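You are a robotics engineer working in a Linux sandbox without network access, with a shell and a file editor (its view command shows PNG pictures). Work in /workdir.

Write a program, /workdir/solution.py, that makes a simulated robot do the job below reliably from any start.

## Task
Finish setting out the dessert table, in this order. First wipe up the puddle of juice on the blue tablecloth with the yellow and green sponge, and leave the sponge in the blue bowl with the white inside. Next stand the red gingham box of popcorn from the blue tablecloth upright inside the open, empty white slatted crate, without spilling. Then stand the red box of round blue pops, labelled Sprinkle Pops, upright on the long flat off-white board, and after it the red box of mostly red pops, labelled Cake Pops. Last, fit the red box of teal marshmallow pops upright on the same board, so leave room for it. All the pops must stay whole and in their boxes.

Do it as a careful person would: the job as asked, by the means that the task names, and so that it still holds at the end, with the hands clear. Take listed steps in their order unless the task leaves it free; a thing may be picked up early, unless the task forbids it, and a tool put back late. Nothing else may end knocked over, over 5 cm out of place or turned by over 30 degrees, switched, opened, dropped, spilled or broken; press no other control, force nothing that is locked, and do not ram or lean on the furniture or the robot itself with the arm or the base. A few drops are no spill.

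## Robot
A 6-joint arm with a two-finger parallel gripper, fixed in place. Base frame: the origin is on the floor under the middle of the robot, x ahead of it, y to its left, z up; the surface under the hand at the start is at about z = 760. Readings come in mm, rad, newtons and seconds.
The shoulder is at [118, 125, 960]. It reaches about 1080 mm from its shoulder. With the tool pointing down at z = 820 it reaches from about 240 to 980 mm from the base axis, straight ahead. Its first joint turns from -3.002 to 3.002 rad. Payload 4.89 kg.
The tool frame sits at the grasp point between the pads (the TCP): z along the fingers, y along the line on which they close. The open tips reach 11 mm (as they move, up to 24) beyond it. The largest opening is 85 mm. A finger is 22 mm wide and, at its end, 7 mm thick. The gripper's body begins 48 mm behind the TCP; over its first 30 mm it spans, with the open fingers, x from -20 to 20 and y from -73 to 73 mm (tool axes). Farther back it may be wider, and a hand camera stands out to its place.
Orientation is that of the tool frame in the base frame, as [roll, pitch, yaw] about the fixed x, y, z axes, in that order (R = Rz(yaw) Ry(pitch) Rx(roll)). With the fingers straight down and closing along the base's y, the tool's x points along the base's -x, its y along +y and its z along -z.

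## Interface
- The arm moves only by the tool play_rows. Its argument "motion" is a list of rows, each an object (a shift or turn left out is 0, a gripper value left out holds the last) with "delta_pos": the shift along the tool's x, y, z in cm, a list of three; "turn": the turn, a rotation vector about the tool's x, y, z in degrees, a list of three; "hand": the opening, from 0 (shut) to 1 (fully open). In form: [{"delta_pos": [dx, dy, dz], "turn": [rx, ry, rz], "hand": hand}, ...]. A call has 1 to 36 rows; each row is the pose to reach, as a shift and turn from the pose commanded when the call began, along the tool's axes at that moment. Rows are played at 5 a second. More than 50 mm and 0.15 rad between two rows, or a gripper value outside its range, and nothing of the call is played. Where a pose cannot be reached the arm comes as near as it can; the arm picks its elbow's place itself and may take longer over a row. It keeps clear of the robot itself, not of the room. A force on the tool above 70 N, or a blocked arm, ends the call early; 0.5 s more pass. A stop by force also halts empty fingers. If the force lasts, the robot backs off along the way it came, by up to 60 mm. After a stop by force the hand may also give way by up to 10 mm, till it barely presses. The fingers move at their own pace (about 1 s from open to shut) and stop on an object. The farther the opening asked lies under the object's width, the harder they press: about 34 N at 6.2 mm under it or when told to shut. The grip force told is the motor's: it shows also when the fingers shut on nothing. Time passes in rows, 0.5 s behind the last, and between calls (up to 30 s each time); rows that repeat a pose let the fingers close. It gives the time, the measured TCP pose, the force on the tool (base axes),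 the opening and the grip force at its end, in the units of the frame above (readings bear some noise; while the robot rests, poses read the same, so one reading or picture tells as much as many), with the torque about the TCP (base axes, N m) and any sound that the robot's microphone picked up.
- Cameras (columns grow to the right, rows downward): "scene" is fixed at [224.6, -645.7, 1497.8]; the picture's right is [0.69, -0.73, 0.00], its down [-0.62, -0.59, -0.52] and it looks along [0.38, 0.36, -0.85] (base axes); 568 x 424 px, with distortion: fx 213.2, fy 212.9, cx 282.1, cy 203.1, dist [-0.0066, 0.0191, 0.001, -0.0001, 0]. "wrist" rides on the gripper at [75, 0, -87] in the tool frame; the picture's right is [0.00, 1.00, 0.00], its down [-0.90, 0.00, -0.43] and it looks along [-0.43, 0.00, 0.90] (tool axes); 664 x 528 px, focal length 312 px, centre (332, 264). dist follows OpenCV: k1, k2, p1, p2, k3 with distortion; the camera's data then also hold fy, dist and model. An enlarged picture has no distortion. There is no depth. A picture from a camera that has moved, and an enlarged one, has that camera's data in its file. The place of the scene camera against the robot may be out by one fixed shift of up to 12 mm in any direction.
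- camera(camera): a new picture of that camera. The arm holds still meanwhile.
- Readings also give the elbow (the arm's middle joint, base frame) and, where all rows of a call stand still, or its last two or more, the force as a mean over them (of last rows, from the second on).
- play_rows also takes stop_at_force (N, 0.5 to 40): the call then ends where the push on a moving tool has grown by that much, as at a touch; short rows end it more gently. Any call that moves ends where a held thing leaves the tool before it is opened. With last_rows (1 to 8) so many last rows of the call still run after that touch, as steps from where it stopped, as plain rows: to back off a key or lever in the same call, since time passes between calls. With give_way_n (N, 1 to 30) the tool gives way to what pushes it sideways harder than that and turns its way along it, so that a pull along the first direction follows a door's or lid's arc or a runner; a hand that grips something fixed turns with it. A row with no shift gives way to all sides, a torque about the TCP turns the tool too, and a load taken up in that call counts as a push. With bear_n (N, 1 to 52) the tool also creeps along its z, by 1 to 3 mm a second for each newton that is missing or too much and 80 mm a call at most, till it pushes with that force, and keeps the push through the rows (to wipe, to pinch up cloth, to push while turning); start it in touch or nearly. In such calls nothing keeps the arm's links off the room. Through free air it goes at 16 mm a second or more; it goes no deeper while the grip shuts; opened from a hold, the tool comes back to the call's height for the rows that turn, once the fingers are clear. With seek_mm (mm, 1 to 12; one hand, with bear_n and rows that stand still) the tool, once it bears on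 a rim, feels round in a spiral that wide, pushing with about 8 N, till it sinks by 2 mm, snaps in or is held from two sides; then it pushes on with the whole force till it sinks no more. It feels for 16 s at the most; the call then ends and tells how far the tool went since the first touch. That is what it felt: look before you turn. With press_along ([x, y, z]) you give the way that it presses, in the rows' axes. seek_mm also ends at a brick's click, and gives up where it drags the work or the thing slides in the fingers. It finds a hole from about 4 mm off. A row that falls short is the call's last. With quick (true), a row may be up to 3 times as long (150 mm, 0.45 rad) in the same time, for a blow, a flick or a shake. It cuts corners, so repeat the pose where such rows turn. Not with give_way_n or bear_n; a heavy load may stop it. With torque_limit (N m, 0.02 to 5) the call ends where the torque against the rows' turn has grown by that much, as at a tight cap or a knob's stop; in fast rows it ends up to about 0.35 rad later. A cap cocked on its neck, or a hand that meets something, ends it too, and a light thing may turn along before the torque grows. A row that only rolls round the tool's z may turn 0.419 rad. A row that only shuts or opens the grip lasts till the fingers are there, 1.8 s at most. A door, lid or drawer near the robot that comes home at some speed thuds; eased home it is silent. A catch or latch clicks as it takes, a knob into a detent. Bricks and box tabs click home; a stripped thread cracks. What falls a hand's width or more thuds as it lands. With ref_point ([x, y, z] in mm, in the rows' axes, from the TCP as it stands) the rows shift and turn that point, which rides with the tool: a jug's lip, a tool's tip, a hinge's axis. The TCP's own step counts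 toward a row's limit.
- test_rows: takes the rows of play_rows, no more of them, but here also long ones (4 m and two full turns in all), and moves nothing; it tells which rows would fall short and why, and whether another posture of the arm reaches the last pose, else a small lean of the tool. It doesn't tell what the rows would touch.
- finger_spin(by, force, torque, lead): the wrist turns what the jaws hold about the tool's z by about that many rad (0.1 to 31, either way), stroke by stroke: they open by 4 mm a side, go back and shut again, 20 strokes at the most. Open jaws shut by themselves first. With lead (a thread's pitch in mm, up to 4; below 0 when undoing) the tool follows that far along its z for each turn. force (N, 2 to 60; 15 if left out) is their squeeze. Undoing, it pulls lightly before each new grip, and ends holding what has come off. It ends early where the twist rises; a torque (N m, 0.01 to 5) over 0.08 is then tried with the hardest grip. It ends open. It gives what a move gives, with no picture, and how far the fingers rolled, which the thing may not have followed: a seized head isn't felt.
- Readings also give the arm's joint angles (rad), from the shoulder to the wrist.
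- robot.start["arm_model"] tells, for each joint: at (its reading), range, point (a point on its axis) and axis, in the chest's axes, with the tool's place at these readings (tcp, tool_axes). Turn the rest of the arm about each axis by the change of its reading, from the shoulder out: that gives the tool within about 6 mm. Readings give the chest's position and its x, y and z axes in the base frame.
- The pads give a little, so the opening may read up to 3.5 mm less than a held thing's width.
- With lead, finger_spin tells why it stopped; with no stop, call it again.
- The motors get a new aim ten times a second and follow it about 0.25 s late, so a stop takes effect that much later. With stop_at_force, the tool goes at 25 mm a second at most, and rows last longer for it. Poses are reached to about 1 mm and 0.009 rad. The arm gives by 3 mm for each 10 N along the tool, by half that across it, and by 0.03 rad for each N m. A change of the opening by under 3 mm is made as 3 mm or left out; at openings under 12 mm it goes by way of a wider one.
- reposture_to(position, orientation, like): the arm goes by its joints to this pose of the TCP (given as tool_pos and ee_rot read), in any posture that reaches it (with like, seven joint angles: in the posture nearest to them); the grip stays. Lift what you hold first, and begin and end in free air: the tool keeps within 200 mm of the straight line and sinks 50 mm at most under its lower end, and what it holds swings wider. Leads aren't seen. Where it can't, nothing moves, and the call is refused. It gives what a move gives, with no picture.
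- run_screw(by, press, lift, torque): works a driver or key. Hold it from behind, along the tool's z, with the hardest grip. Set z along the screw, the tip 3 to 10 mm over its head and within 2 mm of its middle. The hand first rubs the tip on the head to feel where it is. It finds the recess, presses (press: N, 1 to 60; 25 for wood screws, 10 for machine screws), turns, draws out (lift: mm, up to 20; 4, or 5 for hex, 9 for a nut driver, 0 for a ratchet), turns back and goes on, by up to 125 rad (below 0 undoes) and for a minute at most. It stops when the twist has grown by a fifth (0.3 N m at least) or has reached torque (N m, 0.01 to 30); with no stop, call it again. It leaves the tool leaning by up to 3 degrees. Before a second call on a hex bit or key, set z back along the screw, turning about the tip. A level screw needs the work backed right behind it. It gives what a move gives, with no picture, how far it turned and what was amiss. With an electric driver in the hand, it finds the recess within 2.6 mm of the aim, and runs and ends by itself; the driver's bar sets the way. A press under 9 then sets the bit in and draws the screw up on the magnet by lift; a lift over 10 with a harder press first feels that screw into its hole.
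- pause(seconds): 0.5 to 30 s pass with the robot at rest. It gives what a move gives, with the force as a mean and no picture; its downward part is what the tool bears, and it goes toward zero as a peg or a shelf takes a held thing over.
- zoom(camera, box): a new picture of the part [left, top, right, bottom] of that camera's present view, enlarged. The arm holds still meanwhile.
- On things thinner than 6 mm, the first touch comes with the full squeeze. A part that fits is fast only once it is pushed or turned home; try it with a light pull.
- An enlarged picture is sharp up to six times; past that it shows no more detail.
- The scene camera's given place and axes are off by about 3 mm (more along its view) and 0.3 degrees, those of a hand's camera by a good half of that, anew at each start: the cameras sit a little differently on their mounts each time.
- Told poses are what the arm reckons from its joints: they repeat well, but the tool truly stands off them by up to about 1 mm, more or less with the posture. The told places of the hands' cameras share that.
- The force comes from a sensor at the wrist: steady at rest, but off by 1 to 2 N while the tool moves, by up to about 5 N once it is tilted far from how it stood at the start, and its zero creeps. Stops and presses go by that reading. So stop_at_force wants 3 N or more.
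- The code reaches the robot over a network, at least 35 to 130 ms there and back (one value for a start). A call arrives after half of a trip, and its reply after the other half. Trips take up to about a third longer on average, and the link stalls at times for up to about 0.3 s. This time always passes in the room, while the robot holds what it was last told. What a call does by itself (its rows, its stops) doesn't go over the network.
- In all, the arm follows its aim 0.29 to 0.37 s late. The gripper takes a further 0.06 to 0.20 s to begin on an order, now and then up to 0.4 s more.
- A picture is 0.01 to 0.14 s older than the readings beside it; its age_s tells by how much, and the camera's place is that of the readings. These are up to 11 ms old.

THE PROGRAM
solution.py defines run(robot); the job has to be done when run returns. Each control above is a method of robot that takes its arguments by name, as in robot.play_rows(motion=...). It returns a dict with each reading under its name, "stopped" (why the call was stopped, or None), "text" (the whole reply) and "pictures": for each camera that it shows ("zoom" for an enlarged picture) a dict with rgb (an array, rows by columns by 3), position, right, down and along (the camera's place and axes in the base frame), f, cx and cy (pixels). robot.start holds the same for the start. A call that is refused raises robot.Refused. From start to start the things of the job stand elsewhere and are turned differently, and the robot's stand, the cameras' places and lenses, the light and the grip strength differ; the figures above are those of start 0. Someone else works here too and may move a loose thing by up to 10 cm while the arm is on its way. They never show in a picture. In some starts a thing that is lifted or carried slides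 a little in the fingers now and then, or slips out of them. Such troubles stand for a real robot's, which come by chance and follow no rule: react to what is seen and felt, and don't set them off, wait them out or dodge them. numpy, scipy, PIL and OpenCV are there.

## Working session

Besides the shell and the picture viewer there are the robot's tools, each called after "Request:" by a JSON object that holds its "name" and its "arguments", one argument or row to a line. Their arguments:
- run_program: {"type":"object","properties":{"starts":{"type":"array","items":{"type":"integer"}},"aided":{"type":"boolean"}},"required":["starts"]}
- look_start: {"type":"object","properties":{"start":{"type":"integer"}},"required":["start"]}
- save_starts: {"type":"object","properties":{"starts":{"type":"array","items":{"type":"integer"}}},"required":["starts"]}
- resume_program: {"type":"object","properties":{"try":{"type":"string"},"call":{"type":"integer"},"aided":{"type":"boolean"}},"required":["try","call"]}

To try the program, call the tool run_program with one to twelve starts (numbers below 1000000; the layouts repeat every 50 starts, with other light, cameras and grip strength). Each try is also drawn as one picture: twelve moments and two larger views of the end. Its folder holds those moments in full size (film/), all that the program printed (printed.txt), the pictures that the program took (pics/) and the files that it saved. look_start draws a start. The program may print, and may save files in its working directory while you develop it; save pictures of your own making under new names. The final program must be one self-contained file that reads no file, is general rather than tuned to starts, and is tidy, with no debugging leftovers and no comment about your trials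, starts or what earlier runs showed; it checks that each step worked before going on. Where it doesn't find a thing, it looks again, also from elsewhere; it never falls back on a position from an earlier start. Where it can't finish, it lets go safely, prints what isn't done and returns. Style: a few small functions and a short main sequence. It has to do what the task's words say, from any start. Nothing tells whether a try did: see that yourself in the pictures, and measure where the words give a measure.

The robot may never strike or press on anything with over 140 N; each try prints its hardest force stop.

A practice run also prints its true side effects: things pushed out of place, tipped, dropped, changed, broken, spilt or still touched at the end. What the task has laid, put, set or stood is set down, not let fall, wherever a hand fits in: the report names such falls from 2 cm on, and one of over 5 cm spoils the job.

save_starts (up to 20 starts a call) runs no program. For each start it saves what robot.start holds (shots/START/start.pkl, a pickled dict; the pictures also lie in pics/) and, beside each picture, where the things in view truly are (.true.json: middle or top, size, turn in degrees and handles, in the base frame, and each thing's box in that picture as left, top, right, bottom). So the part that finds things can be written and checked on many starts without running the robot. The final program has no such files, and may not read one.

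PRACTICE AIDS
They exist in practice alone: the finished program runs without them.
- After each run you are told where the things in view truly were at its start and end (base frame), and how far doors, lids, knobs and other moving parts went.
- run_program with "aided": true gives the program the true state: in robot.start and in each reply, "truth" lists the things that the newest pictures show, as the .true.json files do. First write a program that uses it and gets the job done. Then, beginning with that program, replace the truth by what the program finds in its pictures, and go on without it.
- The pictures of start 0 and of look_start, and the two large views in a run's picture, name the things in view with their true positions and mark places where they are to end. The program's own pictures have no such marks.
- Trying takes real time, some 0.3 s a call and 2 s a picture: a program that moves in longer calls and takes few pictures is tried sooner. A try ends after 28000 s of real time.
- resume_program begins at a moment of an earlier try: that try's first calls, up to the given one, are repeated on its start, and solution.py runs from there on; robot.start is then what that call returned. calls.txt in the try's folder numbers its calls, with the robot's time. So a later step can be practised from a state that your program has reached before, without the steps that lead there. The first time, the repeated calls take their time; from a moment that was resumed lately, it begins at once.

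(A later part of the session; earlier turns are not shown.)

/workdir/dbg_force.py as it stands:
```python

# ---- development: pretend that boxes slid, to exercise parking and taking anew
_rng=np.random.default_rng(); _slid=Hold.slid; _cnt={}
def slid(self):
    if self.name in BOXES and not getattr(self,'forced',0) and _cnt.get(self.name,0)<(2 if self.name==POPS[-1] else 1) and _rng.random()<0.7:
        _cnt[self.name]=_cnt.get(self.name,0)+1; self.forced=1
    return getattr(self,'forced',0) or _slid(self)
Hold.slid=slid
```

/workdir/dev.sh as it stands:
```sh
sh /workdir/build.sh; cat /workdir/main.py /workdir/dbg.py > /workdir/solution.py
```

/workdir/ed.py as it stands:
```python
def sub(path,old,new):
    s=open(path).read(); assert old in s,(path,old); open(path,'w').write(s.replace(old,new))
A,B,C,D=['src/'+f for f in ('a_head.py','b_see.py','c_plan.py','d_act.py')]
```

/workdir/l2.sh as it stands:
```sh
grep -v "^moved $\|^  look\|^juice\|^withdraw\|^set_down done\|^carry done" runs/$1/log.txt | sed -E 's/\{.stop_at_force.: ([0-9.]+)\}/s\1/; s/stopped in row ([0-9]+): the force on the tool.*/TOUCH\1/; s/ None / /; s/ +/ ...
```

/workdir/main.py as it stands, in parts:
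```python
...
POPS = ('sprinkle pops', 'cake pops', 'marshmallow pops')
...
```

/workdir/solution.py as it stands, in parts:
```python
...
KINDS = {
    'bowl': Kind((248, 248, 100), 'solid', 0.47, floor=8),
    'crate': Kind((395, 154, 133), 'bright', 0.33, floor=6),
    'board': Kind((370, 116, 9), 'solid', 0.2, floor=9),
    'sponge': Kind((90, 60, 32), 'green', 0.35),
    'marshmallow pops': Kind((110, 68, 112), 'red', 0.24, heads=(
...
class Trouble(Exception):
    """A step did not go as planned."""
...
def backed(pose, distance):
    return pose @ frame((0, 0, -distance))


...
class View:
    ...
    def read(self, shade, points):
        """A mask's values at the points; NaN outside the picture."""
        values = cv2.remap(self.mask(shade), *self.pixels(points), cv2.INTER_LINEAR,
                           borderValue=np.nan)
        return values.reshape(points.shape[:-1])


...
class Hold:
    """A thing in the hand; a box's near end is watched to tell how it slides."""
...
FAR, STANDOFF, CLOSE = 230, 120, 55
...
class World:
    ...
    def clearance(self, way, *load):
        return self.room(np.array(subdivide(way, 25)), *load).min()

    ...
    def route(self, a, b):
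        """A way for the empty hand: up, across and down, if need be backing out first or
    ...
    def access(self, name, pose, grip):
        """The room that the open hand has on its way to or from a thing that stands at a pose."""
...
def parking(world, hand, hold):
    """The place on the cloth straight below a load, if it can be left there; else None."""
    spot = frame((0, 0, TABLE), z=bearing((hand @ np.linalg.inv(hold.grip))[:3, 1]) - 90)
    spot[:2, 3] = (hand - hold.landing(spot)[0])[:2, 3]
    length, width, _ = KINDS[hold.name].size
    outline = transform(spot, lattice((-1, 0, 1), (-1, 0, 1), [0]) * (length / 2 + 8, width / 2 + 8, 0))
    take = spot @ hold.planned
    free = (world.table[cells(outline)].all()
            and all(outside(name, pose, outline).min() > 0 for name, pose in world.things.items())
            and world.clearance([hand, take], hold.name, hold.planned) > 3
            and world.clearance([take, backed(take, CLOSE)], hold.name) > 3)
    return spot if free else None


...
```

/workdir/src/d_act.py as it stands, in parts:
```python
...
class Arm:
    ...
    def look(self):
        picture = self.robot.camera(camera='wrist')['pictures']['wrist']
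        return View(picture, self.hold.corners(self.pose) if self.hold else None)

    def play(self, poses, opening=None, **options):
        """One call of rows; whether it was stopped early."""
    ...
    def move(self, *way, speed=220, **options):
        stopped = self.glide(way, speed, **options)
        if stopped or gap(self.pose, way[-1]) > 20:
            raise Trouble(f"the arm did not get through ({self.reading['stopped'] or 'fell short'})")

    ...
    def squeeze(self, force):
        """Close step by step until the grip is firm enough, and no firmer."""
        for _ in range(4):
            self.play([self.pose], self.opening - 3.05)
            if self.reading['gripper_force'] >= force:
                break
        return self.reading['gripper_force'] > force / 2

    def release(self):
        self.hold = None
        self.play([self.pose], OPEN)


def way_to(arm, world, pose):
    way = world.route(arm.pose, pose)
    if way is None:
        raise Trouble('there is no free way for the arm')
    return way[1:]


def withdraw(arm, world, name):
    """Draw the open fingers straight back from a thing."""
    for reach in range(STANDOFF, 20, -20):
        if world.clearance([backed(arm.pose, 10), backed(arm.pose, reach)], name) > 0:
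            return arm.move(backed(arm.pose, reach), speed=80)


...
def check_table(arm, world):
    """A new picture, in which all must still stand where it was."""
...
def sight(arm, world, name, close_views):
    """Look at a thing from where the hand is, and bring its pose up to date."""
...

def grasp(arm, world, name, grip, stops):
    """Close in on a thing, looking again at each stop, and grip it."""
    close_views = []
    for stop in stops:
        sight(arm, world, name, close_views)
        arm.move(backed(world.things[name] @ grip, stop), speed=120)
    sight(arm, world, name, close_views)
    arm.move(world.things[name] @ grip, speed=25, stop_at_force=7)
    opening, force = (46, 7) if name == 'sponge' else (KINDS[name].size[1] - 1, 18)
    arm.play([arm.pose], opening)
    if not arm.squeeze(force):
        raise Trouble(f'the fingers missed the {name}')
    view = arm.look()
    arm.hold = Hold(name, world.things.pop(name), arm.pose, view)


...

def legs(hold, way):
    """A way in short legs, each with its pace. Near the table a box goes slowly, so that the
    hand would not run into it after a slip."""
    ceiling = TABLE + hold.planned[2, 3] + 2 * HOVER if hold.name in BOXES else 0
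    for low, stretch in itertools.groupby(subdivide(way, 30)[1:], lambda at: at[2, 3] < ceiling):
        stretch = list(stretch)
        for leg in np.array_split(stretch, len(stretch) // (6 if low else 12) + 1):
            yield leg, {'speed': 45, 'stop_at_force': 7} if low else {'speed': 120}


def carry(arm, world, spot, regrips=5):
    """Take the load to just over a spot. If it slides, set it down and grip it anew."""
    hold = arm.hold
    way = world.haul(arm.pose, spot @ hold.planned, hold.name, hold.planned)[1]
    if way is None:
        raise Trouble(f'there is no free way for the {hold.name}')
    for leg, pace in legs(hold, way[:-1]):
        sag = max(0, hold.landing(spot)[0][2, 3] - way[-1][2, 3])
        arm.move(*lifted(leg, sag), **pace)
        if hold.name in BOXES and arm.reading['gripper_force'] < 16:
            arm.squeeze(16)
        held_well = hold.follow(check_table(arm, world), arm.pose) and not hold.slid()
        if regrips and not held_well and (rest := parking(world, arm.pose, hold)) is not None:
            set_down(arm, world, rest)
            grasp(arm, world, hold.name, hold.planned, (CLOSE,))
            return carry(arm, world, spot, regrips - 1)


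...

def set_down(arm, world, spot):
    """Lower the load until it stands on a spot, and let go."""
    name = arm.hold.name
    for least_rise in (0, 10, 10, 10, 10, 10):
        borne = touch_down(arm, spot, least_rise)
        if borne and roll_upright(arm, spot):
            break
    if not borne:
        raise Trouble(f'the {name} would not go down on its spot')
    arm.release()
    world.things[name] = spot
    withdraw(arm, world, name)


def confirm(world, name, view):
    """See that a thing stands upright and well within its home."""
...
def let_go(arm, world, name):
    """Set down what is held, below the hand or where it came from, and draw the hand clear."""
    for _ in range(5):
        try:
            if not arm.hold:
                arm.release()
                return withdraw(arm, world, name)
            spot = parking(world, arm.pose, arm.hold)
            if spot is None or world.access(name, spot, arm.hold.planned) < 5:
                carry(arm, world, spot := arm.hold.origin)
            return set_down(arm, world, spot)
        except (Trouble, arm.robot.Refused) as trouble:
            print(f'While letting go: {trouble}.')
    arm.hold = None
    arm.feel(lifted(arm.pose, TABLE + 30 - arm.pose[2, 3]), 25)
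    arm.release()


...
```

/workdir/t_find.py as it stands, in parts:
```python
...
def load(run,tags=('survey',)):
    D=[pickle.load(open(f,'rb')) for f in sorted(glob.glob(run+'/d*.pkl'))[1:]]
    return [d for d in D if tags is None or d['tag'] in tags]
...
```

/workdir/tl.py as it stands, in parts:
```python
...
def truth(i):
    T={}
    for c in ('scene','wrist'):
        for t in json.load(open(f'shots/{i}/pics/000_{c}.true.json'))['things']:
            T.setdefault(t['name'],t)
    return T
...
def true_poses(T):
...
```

Request:
{"name": "run_program", "arguments": {
  "starts": [547,543,606,546,624,520]
}}

```text
start 547: the program ran to its end; ended at 556 s after 270 calls; force stops 0; side effects: none; picture: runs/030_start547/film.png
truly, at the start (base frame, mm): sponge middle [224.0, -359.0, 776.0]; spare bowl top [651.0, 28.0, 768.0], turned -135.0 degrees; gingham popcorn box middle [173.0, -506.0, 842.0], turned -61.0 degrees; sprinkle pop box middle [580.0, -438.0, 816.0], turned -135.0 degrees; long white board middle [803.0, -553.0, 764.0], turned -135.0 degrees; cake pop box middle [672.0, -276.0, 816.0], turned -135.0 degrees; marshmallow pop box middle [368.0, -438.0, 816.0], turned -135.0 degrees; serving bowl middle [651.0, 28.0, 810.0], turned -135.0 degrees; red cake pop middle [694.0, -233.0, 861.0], turned -136.0 degrees; red cake pop middle [711.0, -259.0, 862.0], turned -134.0 degrees; red cake pop middle [665.0, -263.0, 855.0], turned -135.0 degrees; red cake pop middle [686.0, -285.0, 864.0], turned -135.0 degrees; striped menu card middle [884.0, -97.0, 802.0], turned -100.0 degrees
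truly, at the end (base frame, mm): sponge middle [647.0, 26.0, 784.0]; gingham popcorn box middle [538.0, -859.0, 848.0], turned 113.0 degrees; sprinkle pop box middle [723.0, -635.0, 825.0], turned 135.0 degrees; long white board middle [803.0, -553.0, 764.0], turned -135.0 degrees; cake pop box middle [891.0, -469.0, 825.0], turned 135.0 degrees; marshmallow pop box middle [807.0, -560.0, 825.0], turned 133.0 degrees; blue sprinkle cake pop middle [694.0, -639.0, 882.0], turned 134.0 degrees; blue sprinkle cake pop middle [716.0, -662.0, 883.0], turned 135.0 degrees; blue sprinkle cake pop middle [713.0, -605.0, 873.0], turned 134.0 degrees; blue sprinkle cake pop middle [738.0, -684.0, 884.0], turned 136.0 degrees; chocolate cake pop middle [736.0, -629.0, 869.0], turned 135.0 degrees; marshmallow pop middle [771.0, -543.0, 874.0], turned 136.0 degrees; marshmallow pop middle [786.0, -560.0, 877.0], turned 140.0 degrees; marshmallow pop middle [784.0, -514.0, 873.0], turned 127.0 degrees; marshmallow pop middle [802.0, -576.0, 874.0], turned 134.0 degrees; marshmallow pop middle [801.0, -532.0, 868.0], turned 126.0 degrees
The dessert table is set out.

start 543: the program ran to its end; ended at 513 s after 260 calls; force stops 0; side effects: none; picture: runs/030_start543/film.png
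truly, at the start (base frame, mm): sponge middle [180.0, -378.0, 776.0]; spare bowl top [703.0, 133.0, 768.0], turned 42.0 degrees; gingham popcorn box middle [204.0, -508.0, 842.0], turned -153.0 degrees; right popcorn crate top [612.0, -797.0, 766.0], turned -157.0 degrees; sprinkle pop box middle [651.0, -368.0, 816.0], turned -135.0 degrees; long white board middle [874.0, -482.0, 764.0], turned -135.0 degrees; cake pop box middle [743.0, -205.0, 816.0], turned -135.0 degrees; marshmallow pop box middle [438.0, -368.0, 816.0], turned -135.0 degrees; serving bowl middle [703.0, 133.0, 810.0], turned 42.0 degrees; red cake pop middle [765.0, -162.0, 861.0], turned -136.0 degrees; red cake pop middle [736.0, -192.0, 855.0], turned -135.0 degrees; red cake pop middle [782.0, -188.0, 862.0], turned -134.0 degrees; red cake pop middle [757.0, -214.0, 864.0], turned -135.0 degrees; blue sprinkle cake pop middle [732.0, -239.0, 863.0], turned -136.0 degrees
truly, at the end (base frame, mm): sponge middle [710.0, 130.0, 785.0]; gingham popcorn box middle [613.0, -798.0, 848.0], turned -67.0 degrees; sprinkle pop box middle [795.0, -564.0, 825.0], turned 135.0 degrees; long white board middle [874.0, -482.0, 764.0], turned -135.0 degrees; cake pop box middle [962.0, -399.0, 825.0], turned 135.0 degrees; marshmallow pop box middle [878.0, -484.0, 825.0], turned 134.0 degrees; blue sprinkle cake pop middle [767.0, -568.0, 882.0], turned 135.0 degrees; blue sprinkle cake pop middle [789.0, -590.0, 883.0], turned 136.0 degrees; blue sprinkle cake pop middle [785.0, -534.0, 873.0], turned 136.0 degrees; blue sprinkle cake pop middle [811.0, -612.0, 884.0], turned 136.0 degrees; chocolate cake pop middle [809.0, -557.0, 869.0], turned 135.0 degrees; marshmallow pop middle [841.0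, -468.0, 874.0], turned 135.0 degrees; marshmallow pop middle [856.0, -484.0, 877.0], turned 138.0 degrees; marshmallow pop middle [872.0, -500.0, 874.0], turned 136.0 degrees; marshmallow pop middle [854.0, -439.0, 873.0], turned 133.0 degrees; wrapped sailboat biscuit middle [631.0, -609.0, 831.0], turned -168.0 degrees
truly, parts that move: right medium pinwheel vanes turns from 0 (shut) to 360 (open) degrees: 0 at the start, 0 to 0 on the way, 0 at the end
The dessert table is set out.

start 606: the program ran to its end; ended at 502 s after 244 calls; force stops 0; side effects: none; picture: runs/030_start606/film.png
truly, at the start (base frame, mm): sponge middle [407.0, -337.0, 776.0]; spare bowl top [686.0, -7.0, 768.0], turned -135.0 degrees; gingham popcorn box middle [286.0, -472.0, 842.0], turned -139.0 degrees; right popcorn crate top [577.0, -903.0, 766.0], turned -157.0 degrees; sprinkle pop box middle [615.0, -474.0, 816.0], turned -135.0 degrees; long white board middle [839.0, -588.0, 764.0], turned -135.0 degrees; cake pop box middle [707.0, -311.0, 816.0], turned -135.0 degrees; marshmallow pop box middle [403.0, -474.0, 816.0], turned -135.0 degrees; marshmallow pop middle [359.0, -498.0, 864.0], turned -134.0 degrees; marshmallow pop middle [391.0, -465.0, 865.0], turned -135.0 degrees; marshmallow pop middle [376.0, -481.0, 859.0], turned -134.0 degrees; marshmallow pop middle [407.0, -449.0, 864.0], turned -135.0 degrees; marshmallow pop middle [404.0, -495.0, 868.0], turned -135.0 degrees; marshmallow pop middle [425.0, -433.0, 859.0], turned -136.0 degrees; marshmallow pop middle [388.0, -511.0, 865.0], turned -136.0 degrees; marshmallow pop middle [420.0, -479.0, 866.0], turned -135.0 degrees
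truly, at the end (base frame, mm): gingham popcorn box middle [496.0, -941.0, 848.0], turned 114.0 degrees; right popcorn crate top [577.0, -904.0, 766.0], turned -156.0 degrees; sprinkle pop box middle [761.0, -676.0, 825.0], turned 134.0 degrees; long white board middle [839.0, -588.0, 764.0], turned -135.0 degrees; cake pop box middle [930.0, -509.0, 825.0], turned 138.0 degrees; marshmallow pop box middle [844.0, -595.0, 825.0], turned 134.0 degrees; blue sprinkle cake pop middle [732.0, -679.0, 882.0], turned 134.0 degrees; blue sprinkle cake pop middle [751.0, -646.0, 873.0], turned 135.0 degrees; blue sprinkle cake pop middle [754.0, -702.0, 883.0], turned 134.0 degrees; marshmallow pop middle [808.0, -579.0, 874.0], turned 133.0 degrees; chocolate cake pop middle [774.0, -669.0, 869.0], turned 134.0 degrees; marshmallow pop middle [823.0, -595.0, 877.0], turned 135.0 degrees; blue sprinkle cake pop middle [776.0, -724.0, 884.0], turned 135.0 degrees; marshmallow pop middle [820.0, -550.0, 873.0], turned 136.0 degrees; marshmallow pop middle [839.0, -612.0, 874.0], turned 134.0 degrees; wrapped sailboat biscuit middle [595.0, -716.0, 831.0], turned -168.0 degrees
truly, parts that move: right medium pinwheel vanes turns from 0 (shut) to 360 (open) degrees: 0 at the start, 0 to 0 on the way, 0 at the end
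The dessert table is set out.

start 546: the program ran to its end; ended at 514 s after 240 calls; force stops 0; side effects: none; picture: runs/030_start546/film.png
truly, at the start (base frame, mm): sponge middle [302.0, -299.0, 776.0]; spare bowl top [721.0, 99.0, 768.0], turned -135.0 degrees; gingham popcorn box middle [204.0, -398.0, 842.0], turned 164.0 degrees; sprinkle pop box middle [651.0, -368.0, 816.0], turned -135.0 degrees; long white board middle [874.0, -482.0, 764.0], turned -135.0 degrees; cake pop box middle [743.0, -205.0, 816.0], turned -135.0 degrees; marshmallow pop box middle [438.0, -368.0, 816.0], turned -135.0 degrees; marshmallow pop middle [394.0, -392.0, 864.0], turned -134.0 degrees; marshmallow pop middle [411.0, -375.0, 859.0], turned -134.0 degrees; marshmallow pop middle [423.0, -405.0, 865.0], turned -136.0 degrees; marshmallow pop middle [426.0, -359.0, 865.0], turned -135.0 degrees; marshmallow pop middle [439.0, -389.0, 868.0], turned -135.0 degrees; marshmallow pop middle [443.0, -343.0, 864.0], turned -135.0 degrees; marshmallow pop middle [455.0, -373.0, 866.0], turned -135.0 degrees; marshmallow pop middle [471.0, -356.0, 862.0], turned -134.0 degrees; marshmallow pop middle [460.0, -327.0, 859.0], turned -136.0 degrees
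truly, at the end (base frame, mm): sponge middle [718.0, 100.0, 784.0]; spare bowl top [721.0, 99.0, 768.0], turned -135.0 degrees; gingham popcorn box middle [610.0, -796.0, 848.0], turned -66.0 degrees; sprinkle pop box middle [790.0, -566.0, 825.0], turned 134.0 degrees; long white board middle [874.0, -482.0, 764.0], turned -135.0 degrees; cake pop box middle [959.0, -400.0, 825.0], turned 134.0 degrees; marshmallow pop box middle [874.0, -479.0, 825.0], turned 139.0 degrees; blue sprinkle cake pop middle [761.0, -570.0, 882.0], turned 133.0 degrees; blue sprinkle cake pop middle [783.0, -593.0, 883.0], turned 134.0 degrees; blue sprinkle cake pop middle [781.0, -536.0, 873.0], turned 141.0 degrees; blue sprinkle cake pop middle [804.0, -615.0, 884.0], turned 135.0 degrees; chocolate cake pop middle [803.0, -560.0, 869.0], turned 134.0 degrees; marshmallow pop middle [837.0, -466.0, 874.0], turned 140.0 degrees; marshmallow pop middle [853.0, -481.0, 877.0], turned 141.0 degrees; marshmallow pop middle [846.0, -437.0, 873.0], turned 141.0 degrees; marshmallow pop middle [870.0, -496.0, 874.0], turned 140.0 degrees
truly, parts that move: right medium pinwheel vanes turns from 0 (shut) to 360 (open) degrees: 0 at the start, 0 to 0 on the way, 0 at the end; right small pinwheel vanes turns from 0 (shut) to 360 (open) degrees: 0 at the start, 0 to 0 on the way, 0 at the end
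The dessert table is set out.

start 624: the program ran to its end; ended at 489 s after 241 calls; force stops 0; side effects: none; picture: runs/030_start624/film.png
truly, at the start (base frame, mm): sponge middle [325.0, -253.0, 776.0]; spare bowl top [773.0, 122.0, 768.0], turned 141.0 degrees; gingham popcorn box middle [279.0, -392.0, 842.0], turned -71.0 degrees; right popcorn crate top [647.0, -832.0, 766.0], turned -157.0 degrees; sprinkle pop box middle [686.0, -403.0, 816.0], turned -135.0 degrees; long white board middle [909.0, -517.0, 764.0], turned -135.0 degrees; cake pop box middle [778.0, -240.0, 816.0], turned -135.0 degrees; marshmallow pop box middle [474.0, -403.0, 816.0], turned -135.0 degrees; marshmallow pop middle [429.0, -428.0, 864.0], turned -134.0 degrees; marshmallow pop middle [447.0, -411.0, 859.0], turned -134.0 degrees; marshmallow pop middle [459.0, -440.0, 865.0], turned -136.0 degrees; marshmallow pop middle [462.0, -395.0, 865.0], turned -135.0 degrees; marshmallow pop middle [475.0, -425.0, 868.0], turned -135.0 degrees; marshmallow pop middle [478.0, -378.0, 864.0], turned -135.0 degrees; marshmallow pop middle [491.0, -408.0, 866.0], turned -135.0 degrees; marshmallow pop middle [495.0, -362.0, 859.0], turned -136.0 degrees
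truly, at the end (base frame, mm): gingham popcorn box middle [649.0, -836.0, 848.0], turned -66.0 degrees; sprinkle pop box middle [831.0, -602.0, 825.0], turned 136.0 degrees; long white board middle [909.0, -517.0, 764.0], turned -135.0 degrees; cake pop box middle [999.0, -436.0, 825.0], turned 135.0 degrees; marshmallow pop box middle [923.0, -515.0, 825.0], turned 151.0 degrees; blue sprinkle cake pop middle [802.0, -606.0, 882.0], turned 135.0 degrees; blue sprinkle cake pop middle [820.0, -573.0, 873.0], turned 136.0 degrees; blue sprinkle cake pop middle [825.0, -629.0, 883.0], turned 136.0 degrees; blue sprinkle cake pop middle [847.0, -650.0, 884.0], turned 137.0 degrees; chocolate cake pop middle [844.0, -595.0, 869.0], turned 135.0 degrees; marshmallow pop middle [884.0, -510.0, 874.0], turned 150.0 degrees; marshmallow pop middle [887.0, -479.0, 873.0], turned 152.0 degrees; marshmallow pop middle [903.0, -521.0, 877.0], turned 153.0 degrees; wrapped sailboat biscuit middle [666.0, -645.0, 831.0], turned -168.0 degrees; marshmallow pop middle [908.0, -491.0, 868.0], turned 150.0 degrees; wrapped lifebuoy biscuit middle [552.0, -675.0, 831.0], turned -167.0 degrees
truly, parts that move: right medium pinwheel vanes turns from 0 (shut) to 360 (open) degrees: 0 at the start, 0 to 0 on the way, 0 at the end
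The dessert table is set out.

start 520: the program ran to its end; ended at 497 s after 236 calls; force stops 0; side effects: none; picture: runs/030_start520/film.png
truly, at the start (base frame, mm): sponge middle [283.0, -353.0, 776.0]; spare bowl top [651.0, 28.0, 768.0], turned -135.0 degrees; gingham popcorn box middle [94.0, -465.0, 842.0], turned -138.0 degrees; sprinkle pop box middle [580.0, -438.0, 816.0], turned -135.0 degrees; long white board middle [803.0, -553.0, 764.0], turned -135.0 degrees; cake pop box middle [672.0, -276.0, 816.0], turned -135.0 degrees; marshmallow pop box middle [368.0, -438.0, 816.0], turned -135.0 degrees; marshmallow pop middle [389.0, -397.0, 859.0], turned -136.0 degrees; marshmallow pop middle [372.0, -414.0, 864.0], turned -135.0 degrees; marshmallow pop middle [401.0, -427.0, 862.0], turned -134.0 degrees; marshmallow pop middle [356.0, -430.0, 865.0], turned -135.0 degrees; marshmallow pop middle [385.0, -444.0, 866.0], turned -135.0 degrees; marshmallow pop middle [369.0, -460.0, 868.0], turned -135.0 degrees; marshmallow pop middle [341.0, -446.0, 859.0], turned -134.0 degrees; marshmallow pop middle [353.0, -475.0, 865.0], turned -136.0 degrees; blue sprinkle cake pop middle [550.0, -448.0, 864.0], turned -134.0 degrees
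truly, at the end (base frame, mm): sponge middle [649.0, 26.0, 784.0]; spare bowl top [651.0, 28.0, 768.0], turned -135.0 degrees; gingham popcorn box middle [538.0, -860.0, 848.0], turned -67.0 degrees; sprinkle pop box middle [717.0, -631.0, 825.0], turned 133.0 degrees; long white board middle [803.0, -553.0, 764.0], turned -135.0 degrees; cake pop box middle [880.0, -463.0, 825.0], turned 134.0 degrees; marshmallow pop box middle [795.0, -546.0, 825.0], turned 130.0 degrees; blue sprinkle cake pop middle [688.0, -635.0, 882.0], turned 132.0 degrees; blue sprinkle cake pop middle [709.0, -658.0, 883.0], turned 134.0 degrees; blue sprinkle cake pop middle [708.0, -601.0, 873.0], turned 134.0 degrees; blue sprinkle cake pop middle [730.0, -680.0, 884.0], turned 135.0 degrees; chocolate cake pop middle [730.0, -625.0, 869.0], turned 133.0 degrees; marshmallow pop middle [759.0, -528.0, 874.0], turned 130.0 degrees; marshmallow pop middle [773.0, -545.0, 877.0], turned 131.0 degrees; marshmallow pop middle [788.0, -563.0, 874.0], turned 130.0 degrees; marshmallow pop middle [774.0, -500.0, 873.0], turned 131.0 degrees
truly, parts that move: right medium pinwheel vanes turns from 0 (shut) to 360 (open) degrees: 0 at the start, 0 to 0 on the way, 0 at the end
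The dessert table is set out.
```

```bash
cd /workdir && sh l2.sh 030_start624 150 | sed -n '/plan marsh/,$p'; grep -h "^confirm\|^plan" runs/030_start520/log.txt
```

```text
plan marshmallow pops lean 75 x -34 spot (912 -516 769 -45.2) access 25 20
sight marshmallow pops(472 -402 760 45.8) q 0.74
sight marshmallow pops(472 -402 760 45.8) q 0.82
sight marshmallow pops(471 -403 760 45.8) q 0.87
 play 13 s7 [ 447.6 -427. 857.1] F [-0.2 -2.9 0.1] w 85.2 0.1 
 play 1 67 {} [ 447.5 -427.2 857.2] F [ 0.3 -3.5 0.5] w 69.2 6.4 
 play 1 63.95 {} [ 447.4 -427.3 857.2] F [-0.4 -3.1 -0.1] w 68.8 13.5 
 play 1 60.900000000000006 {} [ 447.7 -426.9 857.2] F [ 0. -2.6 0. ] w 68.0 20.4 
grasp done t=396
pick done t=396
 play 19 s7 [ 559.9 -382.6 886.1] F [-0.9 -1.3 -3.2] w 68.0 20.7 
follow 1 x0.0 z0.0 tilt -0.0 like 0.93
 play 7 s4.5 [ 559.3 -382.1 865.4] F [-0.5 -0.9 -2.7] w 68.0 20.4 
 play 14 s4.5 [ 559.5 -382.5 857.5] F [-0.2 -1.1 -1.2] w 68.0 20.5 TOUCH8
follow 1 x-0.0 z-0.5 tilt -0.0 like 0.93
 play 1 85.0 {} [ 559.5 -382.5 857.6] F [-0.5 -1. -0.8] w 85.2 0.1 
sight marshmallow pops(592 -370 760 22.3) q 0.75
sight marshmallow pops(592 -374 760 16.4) q 0.83
 play 13 s7 [ 560.2 -384.2 857.5] F [-1.1 -0.4 -0.9] w 85.2 0.0 
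 play 1 67 {} [ 560. -384.3 857.7] F [-1.1 -0.2 2.6] w 74.4 19.6 
 play 1 63.95 {} [ 559.4 -384.4 857.8] F [-0.9 -0.2 2.1] w 72.8 28.4 
grasp done t=424
 play 18 s7 [ 669. -407.7 885.8] F [-1.3 1.1 -3.5] w 72.8 27.7 
follow 1 x0.0 z0.0 tilt -0.3 like 0.92
 play 6 s4.5 [ 669. -407.4 865.7] F [-1.2 1.2 -3.2] w 72.4 27.6 
 play 13 s4.5 [ 668.4 -407.9 858. ] F [-0.4 1.5 -0.6] w 72.4 28.2 TOUCH7
follow 1 x0.0 z-0.0 tilt -0.3 like 0.92
 play 1 85.0 {} [ 668.4 -407.9 858. ] F [-0.6 1.5 -0.1] w 84.8 0.1 
sight marshmallow pops(698 -413 760 -5.0) q 0.69
sight marshmallow pops(700 -413 760 -5.7) q 0.81
 play 14 s7 [ 663.3 -411.2 862.3] F [-1.2 1.6 -1.5] w 84.8 0.0 
 play 1 67 {} [ 663.8 -410.9 861.5] F [-1.8 0.5 0.9] w 74.0 19.8 
 play 1 63.95 {} [ 663.5 -410.6 861.5] F [-3.8 1.1 7.8] w 73.2 30.5 
grasp done t=451
 play 15 s7 [ 666.8 -406.3 886.9] F [-1.4 2.5 -3.1] w 72.8 29.3 
follow 1 x0.5 z0.5 tilt -0.7 like 0.83
 play 14 s7 [ 726.2 -398.2 890.7] F [-1.2 3.3 -3.7] w 72.8 28.8 
follow 1 x0.5 z0.5 tilt -0.4 like 0.81
 play 13 s7 [ 807.2 -411.3 890.7] F [-0.7 4. -3.2] w 72.8 28.7 
follow 1 x0.5 z0.5 tilt -0.4 like 0.78
 play 15 s7 [ 885.3 -492. 889.9] F [-0.7 4.3 -2.7] w 72.8 29.2 
follow 1 x0.5 z0.5 tilt -1.1 like 0.84
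 play 5 s4.5 [ 884.1 -489.9 877.7] F [-0.8 3.8 -2.9] w 72.8 29.3 
 play 13 s4.5 [ 884. -490.2 870.6] F [-1.1 3.9 -0.5] w 72.8 29.4 TOUCH8
follow 1 x0.5 z0.0 tilt 0.3 like 0.83
 play 1 85.0 {} [ 883.9 -490.2 870.6] F [-1.1 3.9 -0.6] w 85.2 0.1 
confirm marshmallow pops(919 -512 769 -31.3) 0.70
plan sponge lean -10 x 0 spot (648 26 768 90.0) access 28 29
confirm sponge(648 26 768 90.0) 0.68
plan popcorn lean 25 x 31 spot (540 -864 766 113.5) access 64 30
confirm popcorn(540 -864 766 113.5) 0.73
plan sprinkle pops lean 45 x -32 spot (718 -633 769 -45.2) access 32 10
confirm sprinkle pops(719 -636 769 -47.7) 0.74
plan cake pops lean 55 x -34 spot (885 -466 769 -45.2) access 31 41
confirm cake pops(883 -467 769 -46.6) 0.71
plan marshmallow pops lean 75 x -34 spot (801 -549 769 -45.2) access 19 17
confirm marshmallow pops(801 -549 769 -46.6) 0.73
```

```bash
cd /workdir && python - <<'E'
from ed import *
s=open(D).read(); i=s.index('def grasp('); j=s.index('def legs(')
s=s[:i]+'''def grasp(arm, world, name, grip):
    """Slip the open fingers round a thing and grip it."""
    arm.move(world.things[name] @ grip, speed=25, stop_at_force=7)
    opening, force = (46, 7) if name == 'sponge' else (KINDS[name].size[1] - 1, 18)
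    arm.play([arm.pose], opening)
    if not arm.squeeze(force):
        raise Trouble(f'the fingers missed the {name}')
    view = arm.look()
    arm.hold = Hold(name, world.things.pop(name), arm.pose, view)


def pick(arm, world, name, grip):
    """Close in on a thing, looking again on the way, and grip it."""
    take = world.things[name] @ grip
    world.tried.append(take)
    far = backed(take, FAR)
    roomy = world.clearance([far, take], name) > 15 and world.route(arm.pose, far)
    *across, entry = way_to(arm, world, far if roomy else backed(take, STANDOFF))
    arm.move(*across)
    check_table(arm, world)
    arm.move(entry)
    close_views = []
    for stop in (STANDOFF, CLOSE) if roomy else (CLOSE,):
        sight(arm, world, name, close_views)
        arm.move(backed(world.things[name] @ grip, stop), speed=120)
    sight(arm, world, name, close_views)
    grasp(arm, world, name, grip)


'''+s[j:]
open(D,'w').write(s)
sub(D,'grasp(arm, world, hold.name, hold.planned, (CLOSE,))','grasp(arm, world, hold.name, hold.planned)')
sub(D,'''    world.things[name] = spot
    withdraw(arm, world, name)
''','''    world.things[name] = spot
''')
sub(D,'''    set_down(arm, world, spot)
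    confirm(''','''    set_down(arm, world, spot)
    withdraw(arm, world, name)
    confirm(''')
sub(D,'''            if not arm.hold:
                arm.release()
                return withdraw(arm, world, name)
            spot = parking(world, arm.pose, arm.hold)
            if spot is None or world.access(name, spot, arm.hold.planned) < 5:
                carry(arm, world, spot := arm.hold.origin)
            return set_down(arm, world, spot)
''','''            if arm.hold:
                spot = parking(world, arm.pose, arm.hold)
                if spot is None or world.access(name, spot, arm.hold.planned) < 5:
                    carry(arm, world, spot := arm.hold.origin)
                set_down(arm, world, spot)
            arm.release()
            return withdraw(arm, world, name)
''')
sub(C,'''            and world.clearance([hand, take], hold.name, hold.planned) > 3
            and world.clearance([take, backed(take, CLOSE)], hold.name) > 3)''','''            and world.clearance([hand, spot @ hold.planned], hold.name, hold.planned) > 3)''')
sub(C,'''    take = spot @ hold.planned
    free =''','''    free =''')
E
sh dev.sh; cat dbg_force.py >> solution.py; python -c "import solution"; rm -f log.txt; sed -n '/^def let_go/,$p' src/d_act.py
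```

```text
def let_go(arm, world, name):
    """Set down what is held, below the hand or where it came from, and draw the hand clear."""
    for _ in range(5):
        try:
            if arm.hold:
                spot = parking(world, arm.pose, arm.hold)
                if spot is None or world.access(name, spot, arm.hold.planned) < 5:
                    carry(arm, world, spot := arm.hold.origin)
                set_down(arm, world, spot)
            arm.release()
            return withdraw(arm, world, name)
        except (Trouble, arm.robot.Refused) as trouble:
            print(f'While letting go: {trouble}.')
    arm.hold = None
    arm.feel(lifted(arm.pose, TABLE + 30 - arm.pose[2, 3]), 25)
    arm.release()


def run(robot):
    arm, world = Arm(robot), World(robot.start)
    for attempt in range(15):
        name = None
        try:
            survey(arm, world, attempt)
            for name in HOMES:
                if name not in world.done:
                    put_away(arm, world, name)
            name = None
            stand_back(arm, world)
            print('The dessert table is set out.')
            return
        except (Trouble, robot.Refused) as trouble:
            print(f'Looking again: {trouble}.')
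            if name:
                let_go(arm, world, name)
    print('Not done:', ', '.join(name for name in ('juice', *HOMES) if name not in world.done))
```

```bash
cd /workdir && cat > t_mvd.py <<'E'
from t_sv import *
n=0
for run in sorted(glob.glob('runs/0[123][0-9]_*')):
    f=run+'/w009.pkl'
    try: th=pickle.load(open(f,'rb'))[0]
    except: continue
    i=int(run.split('start')[1])%50
    T={k+(' pops' if k+' pops' in POPS else ''):v for k,v in true_poses(truth(i)).items()}
    n+=1
    s=' '.join('%s %.0f'%(k[:4],np.linalg.norm((th[k]-T[k])[:2,3])) for k in th if k in T and np.linalg.norm((th[k]-T[k])[:2,3])>14)
    tr=[l.strip()[11:70] for l in open(run+'/log.txt') if 'no longer' in l][:1]
    if s or tr: print(run[5:],s,tr)
print(n)
E
python t_mvd.py
```

```text
018_start100  ['sight the popcorn is no longer where it was']
021_start314  ['sight the board is no longer where it was']
021_start356  ['sight the board is no longer where it was']
028_start536  ['sight the cake pops is no longer where it was']
029_start547  ['sight the cake pops is no longer where it was']
029_start606  ['sight the sprinkle pops is no longer where it was']
73
```

Request:
{"name": "run_program", "arguments": {
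  "starts": [624,520,651,652,653,654]
}}

```text
start 624: the program ran to its end; ended at 447 s after 228 calls; force stops 0; side effects: none; picture: runs/031_start624/film.png
truly, at the start (base frame, mm): sponge middle [325.0, -253.0, 776.0]; spare bowl top [773.0, 122.0, 768.0], turned 141.0 degrees; gingham popcorn box middle [279.0, -392.0, 842.0], turned -71.0 degrees; right popcorn crate top [647.0, -832.0, 766.0], turned -157.0 degrees; sprinkle pop box middle [686.0, -403.0, 816.0], turned -135.0 degrees; long white board middle [909.0, -517.0, 764.0], turned -135.0 degrees; cake pop box middle [778.0, -240.0, 816.0], turned -135.0 degrees; marshmallow pop box middle [474.0, -403.0, 816.0], turned -135.0 degrees; marshmallow pop middle [429.0, -428.0, 864.0], turned -134.0 degrees; marshmallow pop middle [447.0, -411.0, 859.0], turned -134.0 degrees; marshmallow pop middle [459.0, -440.0, 865.0], turned -136.0 degrees; marshmallow pop middle [462.0, -395.0, 865.0], turned -135.0 degrees; marshmallow pop middle [475.0, -425.0, 868.0], turned -135.0 degrees; marshmallow pop middle [478.0, -378.0, 864.0], turned -135.0 degrees; marshmallow pop middle [491.0, -408.0, 866.0], turned -135.0 degrees; marshmallow pop middle [495.0, -362.0, 859.0], turned -136.0 degrees
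truly, at the end (base frame, mm): gingham popcorn box middle [649.0, -835.0, 848.0], turned -66.0 degrees; sprinkle pop box middle [832.0, -603.0, 825.0], turned 135.0 degrees; long white board middle [909.0, -517.0, 764.0], turned -135.0 degrees; cake pop box middle [998.0, -435.0, 825.0], turned 135.0 degrees; marshmallow pop box middle [911.0, -513.0, 825.0], turned 135.0 degrees; blue sprinkle cake pop middle [803.0, -607.0, 882.0], turned 134.0 degrees; blue sprinkle cake pop middle [822.0, -573.0, 873.0], turned 129.0 degrees; blue sprinkle cake pop middle [825.0, -629.0, 883.0], turned 135.0 degrees; marshmallow pop middle [874.0, -498.0, 874.0], turned 139.0 degrees; blue sprinkle cake pop middle [847.0, -651.0, 884.0], turned 136.0 degrees; chocolate cake pop middle [845.0, -597.0, 869.0], turned 135.0 degrees; marshmallow pop middle [890.0, -514.0, 877.0], turned 138.0 degrees; marshmallow pop middle [886.0, -469.0, 873.0], turned 120.0 degrees; wrapped sailboat biscuit middle [666.0, -645.0, 831.0], turned -168.0 degrees; marshmallow pop middle [906.0, -530.0, 874.0], turned 138.0 degrees; marshmallow pop middle [903.0, -486.0, 868.0], turned 138.0 degrees
truly, parts that move: right medium pinwheel vanes turns from 0 (shut) to 360 (open) degrees: 0 at the start, 0 to 0 on the way, 0 at the end
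The dessert table is set out.

start 520: the program ran to its end; ended at 479 s after 251 calls; force stops 0; side effects: none; picture: runs/031_start520/film.png
truly, at the start (base frame, mm): sponge middle [283.0, -353.0, 776.0]; spare bowl top [651.0, 28.0, 768.0], turned -135.0 degrees; gingham popcorn box middle [94.0, -465.0, 842.0], turned -138.0 degrees; sprinkle pop box middle [580.0, -438.0, 816.0], turned -135.0 degrees; long white board middle [803.0, -553.0, 764.0], turned -135.0 degrees; cake pop box middle [672.0, -276.0, 816.0], turned -135.0 degrees; marshmallow pop box middle [368.0, -438.0, 816.0], turned -135.0 degrees; marshmallow pop middle [389.0, -397.0, 859.0], turned -136.0 degrees; marshmallow pop middle [372.0, -414.0, 864.0], turned -135.0 degrees; marshmallow pop middle [401.0, -427.0, 862.0], turned -134.0 degrees; marshmallow pop middle [356.0, -430.0, 865.0], turned -135.0 degrees; marshmallow pop middle [385.0, -444.0, 866.0], turned -135.0 degrees; marshmallow pop middle [369.0, -460.0, 868.0], turned -135.0 degrees; marshmallow pop middle [341.0, -446.0, 859.0], turned -134.0 degrees; marshmallow pop middle [353.0, -475.0, 865.0], turned -136.0 degrees; blue sprinkle cake pop middle [550.0, -448.0, 864.0], turned -134.0 degrees
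truly, at the end (base frame, mm): sponge middle [647.0, 27.0, 784.0]; spare bowl top [651.0, 28.0, 768.0], turned -135.0 degrees; gingham popcorn box middle [538.0, -861.0, 848.0], turned -66.0 degrees; sprinkle pop box middle [721.0, -637.0, 825.0], turned 133.0 degrees; long white board middle [803.0, -553.0, 764.0], turned -135.0 degrees; cake pop box middle [882.0, -461.0, 825.0], turned 135.0 degrees; marshmallow pop box middle [801.0, -546.0, 825.0], turned 135.0 degrees; blue sprinkle cake pop middle [692.0, -640.0, 882.0], turned 133.0 degrees; blue sprinkle cake pop middle [714.0, -663.0, 883.0], turned 133.0 degrees; blue sprinkle cake pop middle [712.0, -607.0, 873.0], turned 121.0 degrees; blue sprinkle cake pop middle [735.0, -686.0, 884.0], turned 134.0 degrees; chocolate cake pop middle [735.0, -631.0, 869.0], turned 133.0 degrees; marshmallow pop middle [764.0, -531.0, 874.0], turned 135.0 degrees; marshmallow pop middle [779.0, -547.0, 877.0], turned 136.0 degrees; marshmallow pop middle [796.0, -562.0, 874.0], turned 136.0 degrees; marshmallow pop middle [776.0, -501.0, 873.0], turned 136.0 degrees
truly, parts that move: right medium pinwheel vanes turns from 0 (shut) to 360 (open) degrees: 0 at the start, 0 to 0 on the way, 0 at the end
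The dessert table is set out.

start 651: the program ran to its end; ended at 442 s after 229 calls; force stops 0; side effects: none; picture: runs/031_start651/film.png
truly, at the start (base frame, mm): sponge middle [290.0, -344.0, 776.0]; spare bowl top [617.0, 43.0, 768.0], turned -38.0 degrees; gingham popcorn box middle [71.0, -494.0, 842.0], turned 117.0 degrees; sprinkle pop box middle [615.0, -403.0, 816.0], turned -135.0 degrees; long white board middle [839.0, -517.0, 764.0], turned -135.0 degrees; cake pop box middle [707.0, -240.0, 816.0], turned -135.0 degrees; marshmallow pop box middle [403.0, -403.0, 816.0], turned -135.0 degrees; marshmallow pop middle [425.0, -362.0, 859.0], turned -136.0 degrees; marshmallow pop middle [407.0, -378.0, 864.0], turned -135.0 degrees; marshmallow pop middle [436.0, -392.0, 862.0], turned -134.0 degrees; marshmallow pop middle [420.0, -408.0, 866.0], turned -135.0 degrees; marshmallow pop middle [391.0, -395.0, 865.0], turned -135.0 degrees; marshmallow pop middle [404.0, -425.0, 868.0], turned -135.0 degrees; blue sprinkle cake pop middle [585.0, -413.0, 864.0], turned -134.0 degrees; chocolate cake pop middle [609.0, -389.0, 860.0], turned -135.0 degrees; blue sprinkle cake pop middle [642.0, -409.0, 874.0], turned -135.0 degrees
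truly, at the end (base frame, mm): sponge middle [614.0, 38.0, 785.0]; gingham popcorn box middle [574.0, -828.0, 848.0], turned -67.0 degrees; sprinkle pop box middle [754.0, -603.0, 825.0], turned 134.0 degrees; long white board middle [839.0, -517.0, 764.0], turned -135.0 degrees; cake pop box middle [922.0, -435.0, 825.0], turned 135.0 degrees; marshmallow pop box middle [835.0, -512.0, 825.0], turned 135.0 degrees; blue sprinkle cake pop middle [725.0, -606.0, 882.0], turned 133.0 degrees; blue sprinkle cake pop middle [747.0, -629.0, 883.0], turned 134.0 degrees; blue sprinkle cake pop middle [745.0, -573.0, 873.0], turned 134.0 degrees; blue sprinkle cake pop middle [768.0, -651.0, 884.0], turned 135.0 degrees; chocolate cake pop middle [768.0, -597.0, 869.0], turned 134.0 degrees; marshmallow pop middle [798.0, -497.0, 874.0], turned 137.0 degrees; marshmallow pop middle [813.0, -513.0, 877.0], turned 138.0 degrees; marshmallow pop middle [829.0, -528.0, 874.0], turned 137.0 degrees; marshmallow pop middle [809.0, -467.0, 873.0], turned 125.0 degrees; marshmallow pop middle [827.0, -485.0, 868.0], turned 138.0 degrees
truly, parts that move: right medium pinwheel vanes turns from 0 (shut) to 360 (open) degrees: 0 at the start, 0 to 0 on the way, 0 at the end
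The dessert table is set out.

start 652: the program ran to its end; ended at 453 s after 229 calls; force stops 0; side effects: none; picture: runs/031_start652/film.png
truly, at the start (base frame, mm): sponge middle [277.0, -317.0, 776.0]; spare bowl top [691.0, 128.0, 768.0], turned 140.0 degrees; gingham popcorn box middle [115.0, -542.0, 842.0], turned -148.0 degrees; sprinkle pop box middle [615.0, -403.0, 816.0], turned -135.0 degrees; long white board middle [839.0, -517.0, 764.0], turned -135.0 degrees; cake pop box middle [707.0, -240.0, 816.0], turned -135.0 degrees; marshmallow pop box middle [403.0, -403.0, 816.0], turned -135.0 degrees; marshmallow pop middle [425.0, -362.0, 859.0], turned -136.0 degrees; marshmallow pop middle [407.0, -378.0, 864.0], turned -135.0 degrees; marshmallow pop middle [436.0, -392.0, 862.0], turned -134.0 degrees; marshmallow pop middle [420.0, -408.0, 866.0], turned -135.0 degrees; marshmallow pop middle [391.0, -395.0, 865.0], turned -135.0 degrees; blue sprinkle cake pop middle [697.0, -274.0, 863.0], turned -136.0 degrees; chocolate cake pop middle [609.0, -389.0, 860.0], turned -135.0 degrees; blue sprinkle cake pop middle [585.0, -413.0, 864.0], turned -134.0 degrees; marshmallow pop middle [404.0, -425.0, 868.0], turned -135.0 degrees
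truly, at the end (base frame, mm): sponge middle [692.0, 126.0, 784.0]; gingham popcorn box middle [577.0, -831.0, 848.0], turned -67.0 degrees; sprinkle pop box middle [758.0, -603.0, 825.0], turned 134.0 degrees; long white board middle [839.0, -517.0, 764.0], turned -135.0 degrees; cake pop box middle [927.0, -437.0, 825.0], turned 135.0 degrees; marshmallow pop box middle [842.0, -519.0, 825.0], turned 134.0 degrees; blue sprinkle cake pop middle [729.0, -607.0, 882.0], turned 134.0 degrees; blue sprinkle cake pop middle [751.0, -629.0, 883.0], turned 135.0 degrees; blue sprinkle cake pop middle [748.0, -573.0, 873.0], turned 134.0 degrees; blue sprinkle cake pop middle [773.0, -651.0, 884.0], turned 136.0 degrees; chocolate cake pop middle [771.0, -597.0, 869.0], turned 134.0 degrees; marshmallow pop middle [805.0, -503.0, 874.0], turned 134.0 degrees; marshmallow pop middle [820.0, -520.0, 877.0], turned 136.0 degrees; marshmallow pop middle [836.0, -536.0, 874.0], turned 135.0 degrees; marshmallow pop middle [817.0, -475.0, 873.0], turned 136.0 degrees; wrapped sailboat biscuit middle [595.0, -645.0, 831.0], turned -168.0 degrees
truly, parts that move: right medium pinwheel vanes turns from 0 (shut) to 360 (open) degrees: 0 at the start, 0 to 0 on the way, 0 at the end
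The dessert table is set out.

start 653: the program ran to its end; ended at 528 s after 264 calls; force stops 0; side effects: none; picture: runs/031_start653/film.png
truly, at the start (base frame, mm): sponge middle [385.0, -204.0, 776.0]; spare bowl top [699.0, 116.0, 768.0], turned 44.0 degrees; gingham popcorn box middle [211.0, -300.0, 842.0], turned -38.0 degrees; sprinkle pop box middle [651.0, -368.0, 816.0], turned -135.0 degrees; long white board middle [874.0, -482.0, 764.0], turned -135.0 degrees; cake pop box middle [743.0, -205.0, 816.0], turned -135.0 degrees; marshmallow pop box middle [438.0, -368.0, 816.0], turned -135.0 degrees; marshmallow pop middle [394.0, -392.0, 864.0], turned -134.0 degrees; marshmallow pop middle [423.0, -405.0, 865.0], turned -136.0 degrees; marshmallow pop middle [411.0, -375.0, 859.0], turned -134.0 degrees; wrapped lifebuoy biscuit middle [288.0, -694.0, 831.0], turned -164.0 degrees; marshmallow pop middle [439.0, -389.0, 868.0], turned -135.0 degrees; marshmallow pop middle [426.0, -359.0, 865.0], turned -135.0 degrees; wrapped lifebuoy biscuit middle [289.0, -694.0, 813.0], turned -167.0 degrees; marshmallow pop middle [455.0, -373.0, 866.0], turned -135.0 degrees; wrapped sailboat biscuit middle [289.0, -694.0, 795.0], turned -168.0 degrees
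truly, at the end (base frame, mm): gingham popcorn box middle [615.0, -796.0, 848.0], turned 113.0 degrees; sprinkle pop box middle [795.0, -567.0, 825.0], turned 136.0 degrees; long white board middle [874.0, -482.0, 764.0], turned -135.0 degrees; cake pop box middle [961.0, -401.0, 825.0], turned 135.0 degrees; marshmallow pop box middle [878.0, -485.0, 825.0], turned 136.0 degrees; blue sprinkle cake pop middle [767.0, -572.0, 882.0], turned 136.0 degrees; blue sprinkle cake pop middle [789.0, -594.0, 883.0], turned 136.0 degrees; blue sprinkle cake pop middle [785.0, -538.0, 873.0], turned 137.0 degrees; blue sprinkle cake pop middle [811.0, -615.0, 884.0], turned 137.0 degrees; chocolate cake pop middle [809.0, -561.0, 869.0], turned 136.0 degrees; marshmallow pop middle [841.0, -470.0, 874.0], turned 135.0 degrees; marshmallow pop middle [857.0, -486.0, 877.0], turned 141.0 degrees; marshmallow pop middle [853.0, -441.0, 873.0], turned 119.0 degrees; marshmallow pop middle [873.0, -502.0, 874.0], turned 136.0 degrees; wrapped sailboat biscuit middle [631.0, -609.0, 831.0], turned -168.0 degrees; marshmallow pop middle [870.0, -458.0, 868.0], turned 144.0 degrees
truly, parts that move: right medium pinwheel vanes turns from 0 (shut) to 360 (open) degrees: 0 at the start, 0 to 0 on the way, 0 at the end
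Looking again: the arm did not get through (stopped in row 2: the force on the tool changed by as much as was asked; the commanded pose now lies on the row's line, as far along as the tool got).
The dessert table is set out.

start 654: the program ran to its end; ended at 462 s after 232 calls; force stops 0; side effects: none; picture: runs/031_start654/film.png
truly, at the start (base frame, mm): sponge middle [415.0, -238.0, 776.0]; spare bowl top [721.0, 28.0, 768.0], turned -135.0 degrees; gingham popcorn box middle [290.0, -342.0, 842.0], turned -123.0 degrees; sprinkle pop box middle [651.0, -438.0, 816.0], turned -135.0 degrees; long white board middle [874.0, -553.0, 764.0], turned -135.0 degrees; cake pop box middle [743.0, -276.0, 816.0], turned -135.0 degrees; marshmallow pop box middle [439.0, -438.0, 816.0], turned -135.0 degrees; marshmallow pop middle [394.0, -463.0, 864.0], turned -134.0 degrees; marshmallow pop middle [423.0, -475.0, 865.0], turned -136.0 degrees; marshmallow pop middle [411.0, -446.0, 859.0], turned -134.0 degrees; marshmallow pop middle [439.0, -460.0, 868.0], turned -135.0 degrees; marshmallow pop middle [426.0, -430.0, 865.0], turned -135.0 degrees; marshmallow pop middle [455.0, -444.0, 866.0], turned -135.0 degrees; marshmallow pop middle [443.0, -414.0, 864.0], turned -135.0 degrees; wrapped lifebuoy biscuit middle [288.0, -764.0, 831.0], turned -164.0 degrees; marshmallow pop middle [472.0, -427.0, 862.0], turned -134.0 degrees
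truly, at the end (base frame, mm): sponge middle [716.0, 31.0, 785.0]; gingham popcorn box middle [527.0, -901.0, 848.0], turned -66.0 degrees; right popcorn crate top [612.0, -868.0, 766.0], turned -157.0 degrees; sprinkle pop box middle [791.0, -638.0, 825.0], turned 135.0 degrees; long white board middle [874.0, -553.0, 764.0], turned -135.0 degrees; cake pop box middle [958.0, -474.0, 825.0], turned 134.0 degrees; marshmallow pop box middle [870.0, -552.0, 825.0], turned 136.0 degrees; blue sprinkle cake pop middle [762.0, -643.0, 882.0], turned 135.0 degrees; blue sprinkle cake pop middle [781.0, -609.0, 873.0], turned 128.0 degrees; blue sprinkle cake pop middle [785.0, -665.0, 883.0], turned 137.0 degrees; marshmallow pop middle [832.0, -538.0, 874.0], turned 139.0 degrees; blue sprinkle cake pop middle [806.0, -686.0, 884.0], turned 140.0 degrees; marshmallow pop middle [848.0, -553.0, 877.0], turned 142.0 degrees; chocolate cake pop middle [804.0, -632.0, 869.0], turned 136.0 degrees; marshmallow pop middle [844.0, -508.0, 872.0], turned 130.0 degrees; marshmallow pop middle [864.0, -569.0, 874.0], turned 141.0 degrees
truly, parts that move: right medium pinwheel vanes turns from 0 (shut) to 360 (open) degrees: 0 at the start, 0 to 0 on the way, 0 at the end
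The dessert table is set out.
```

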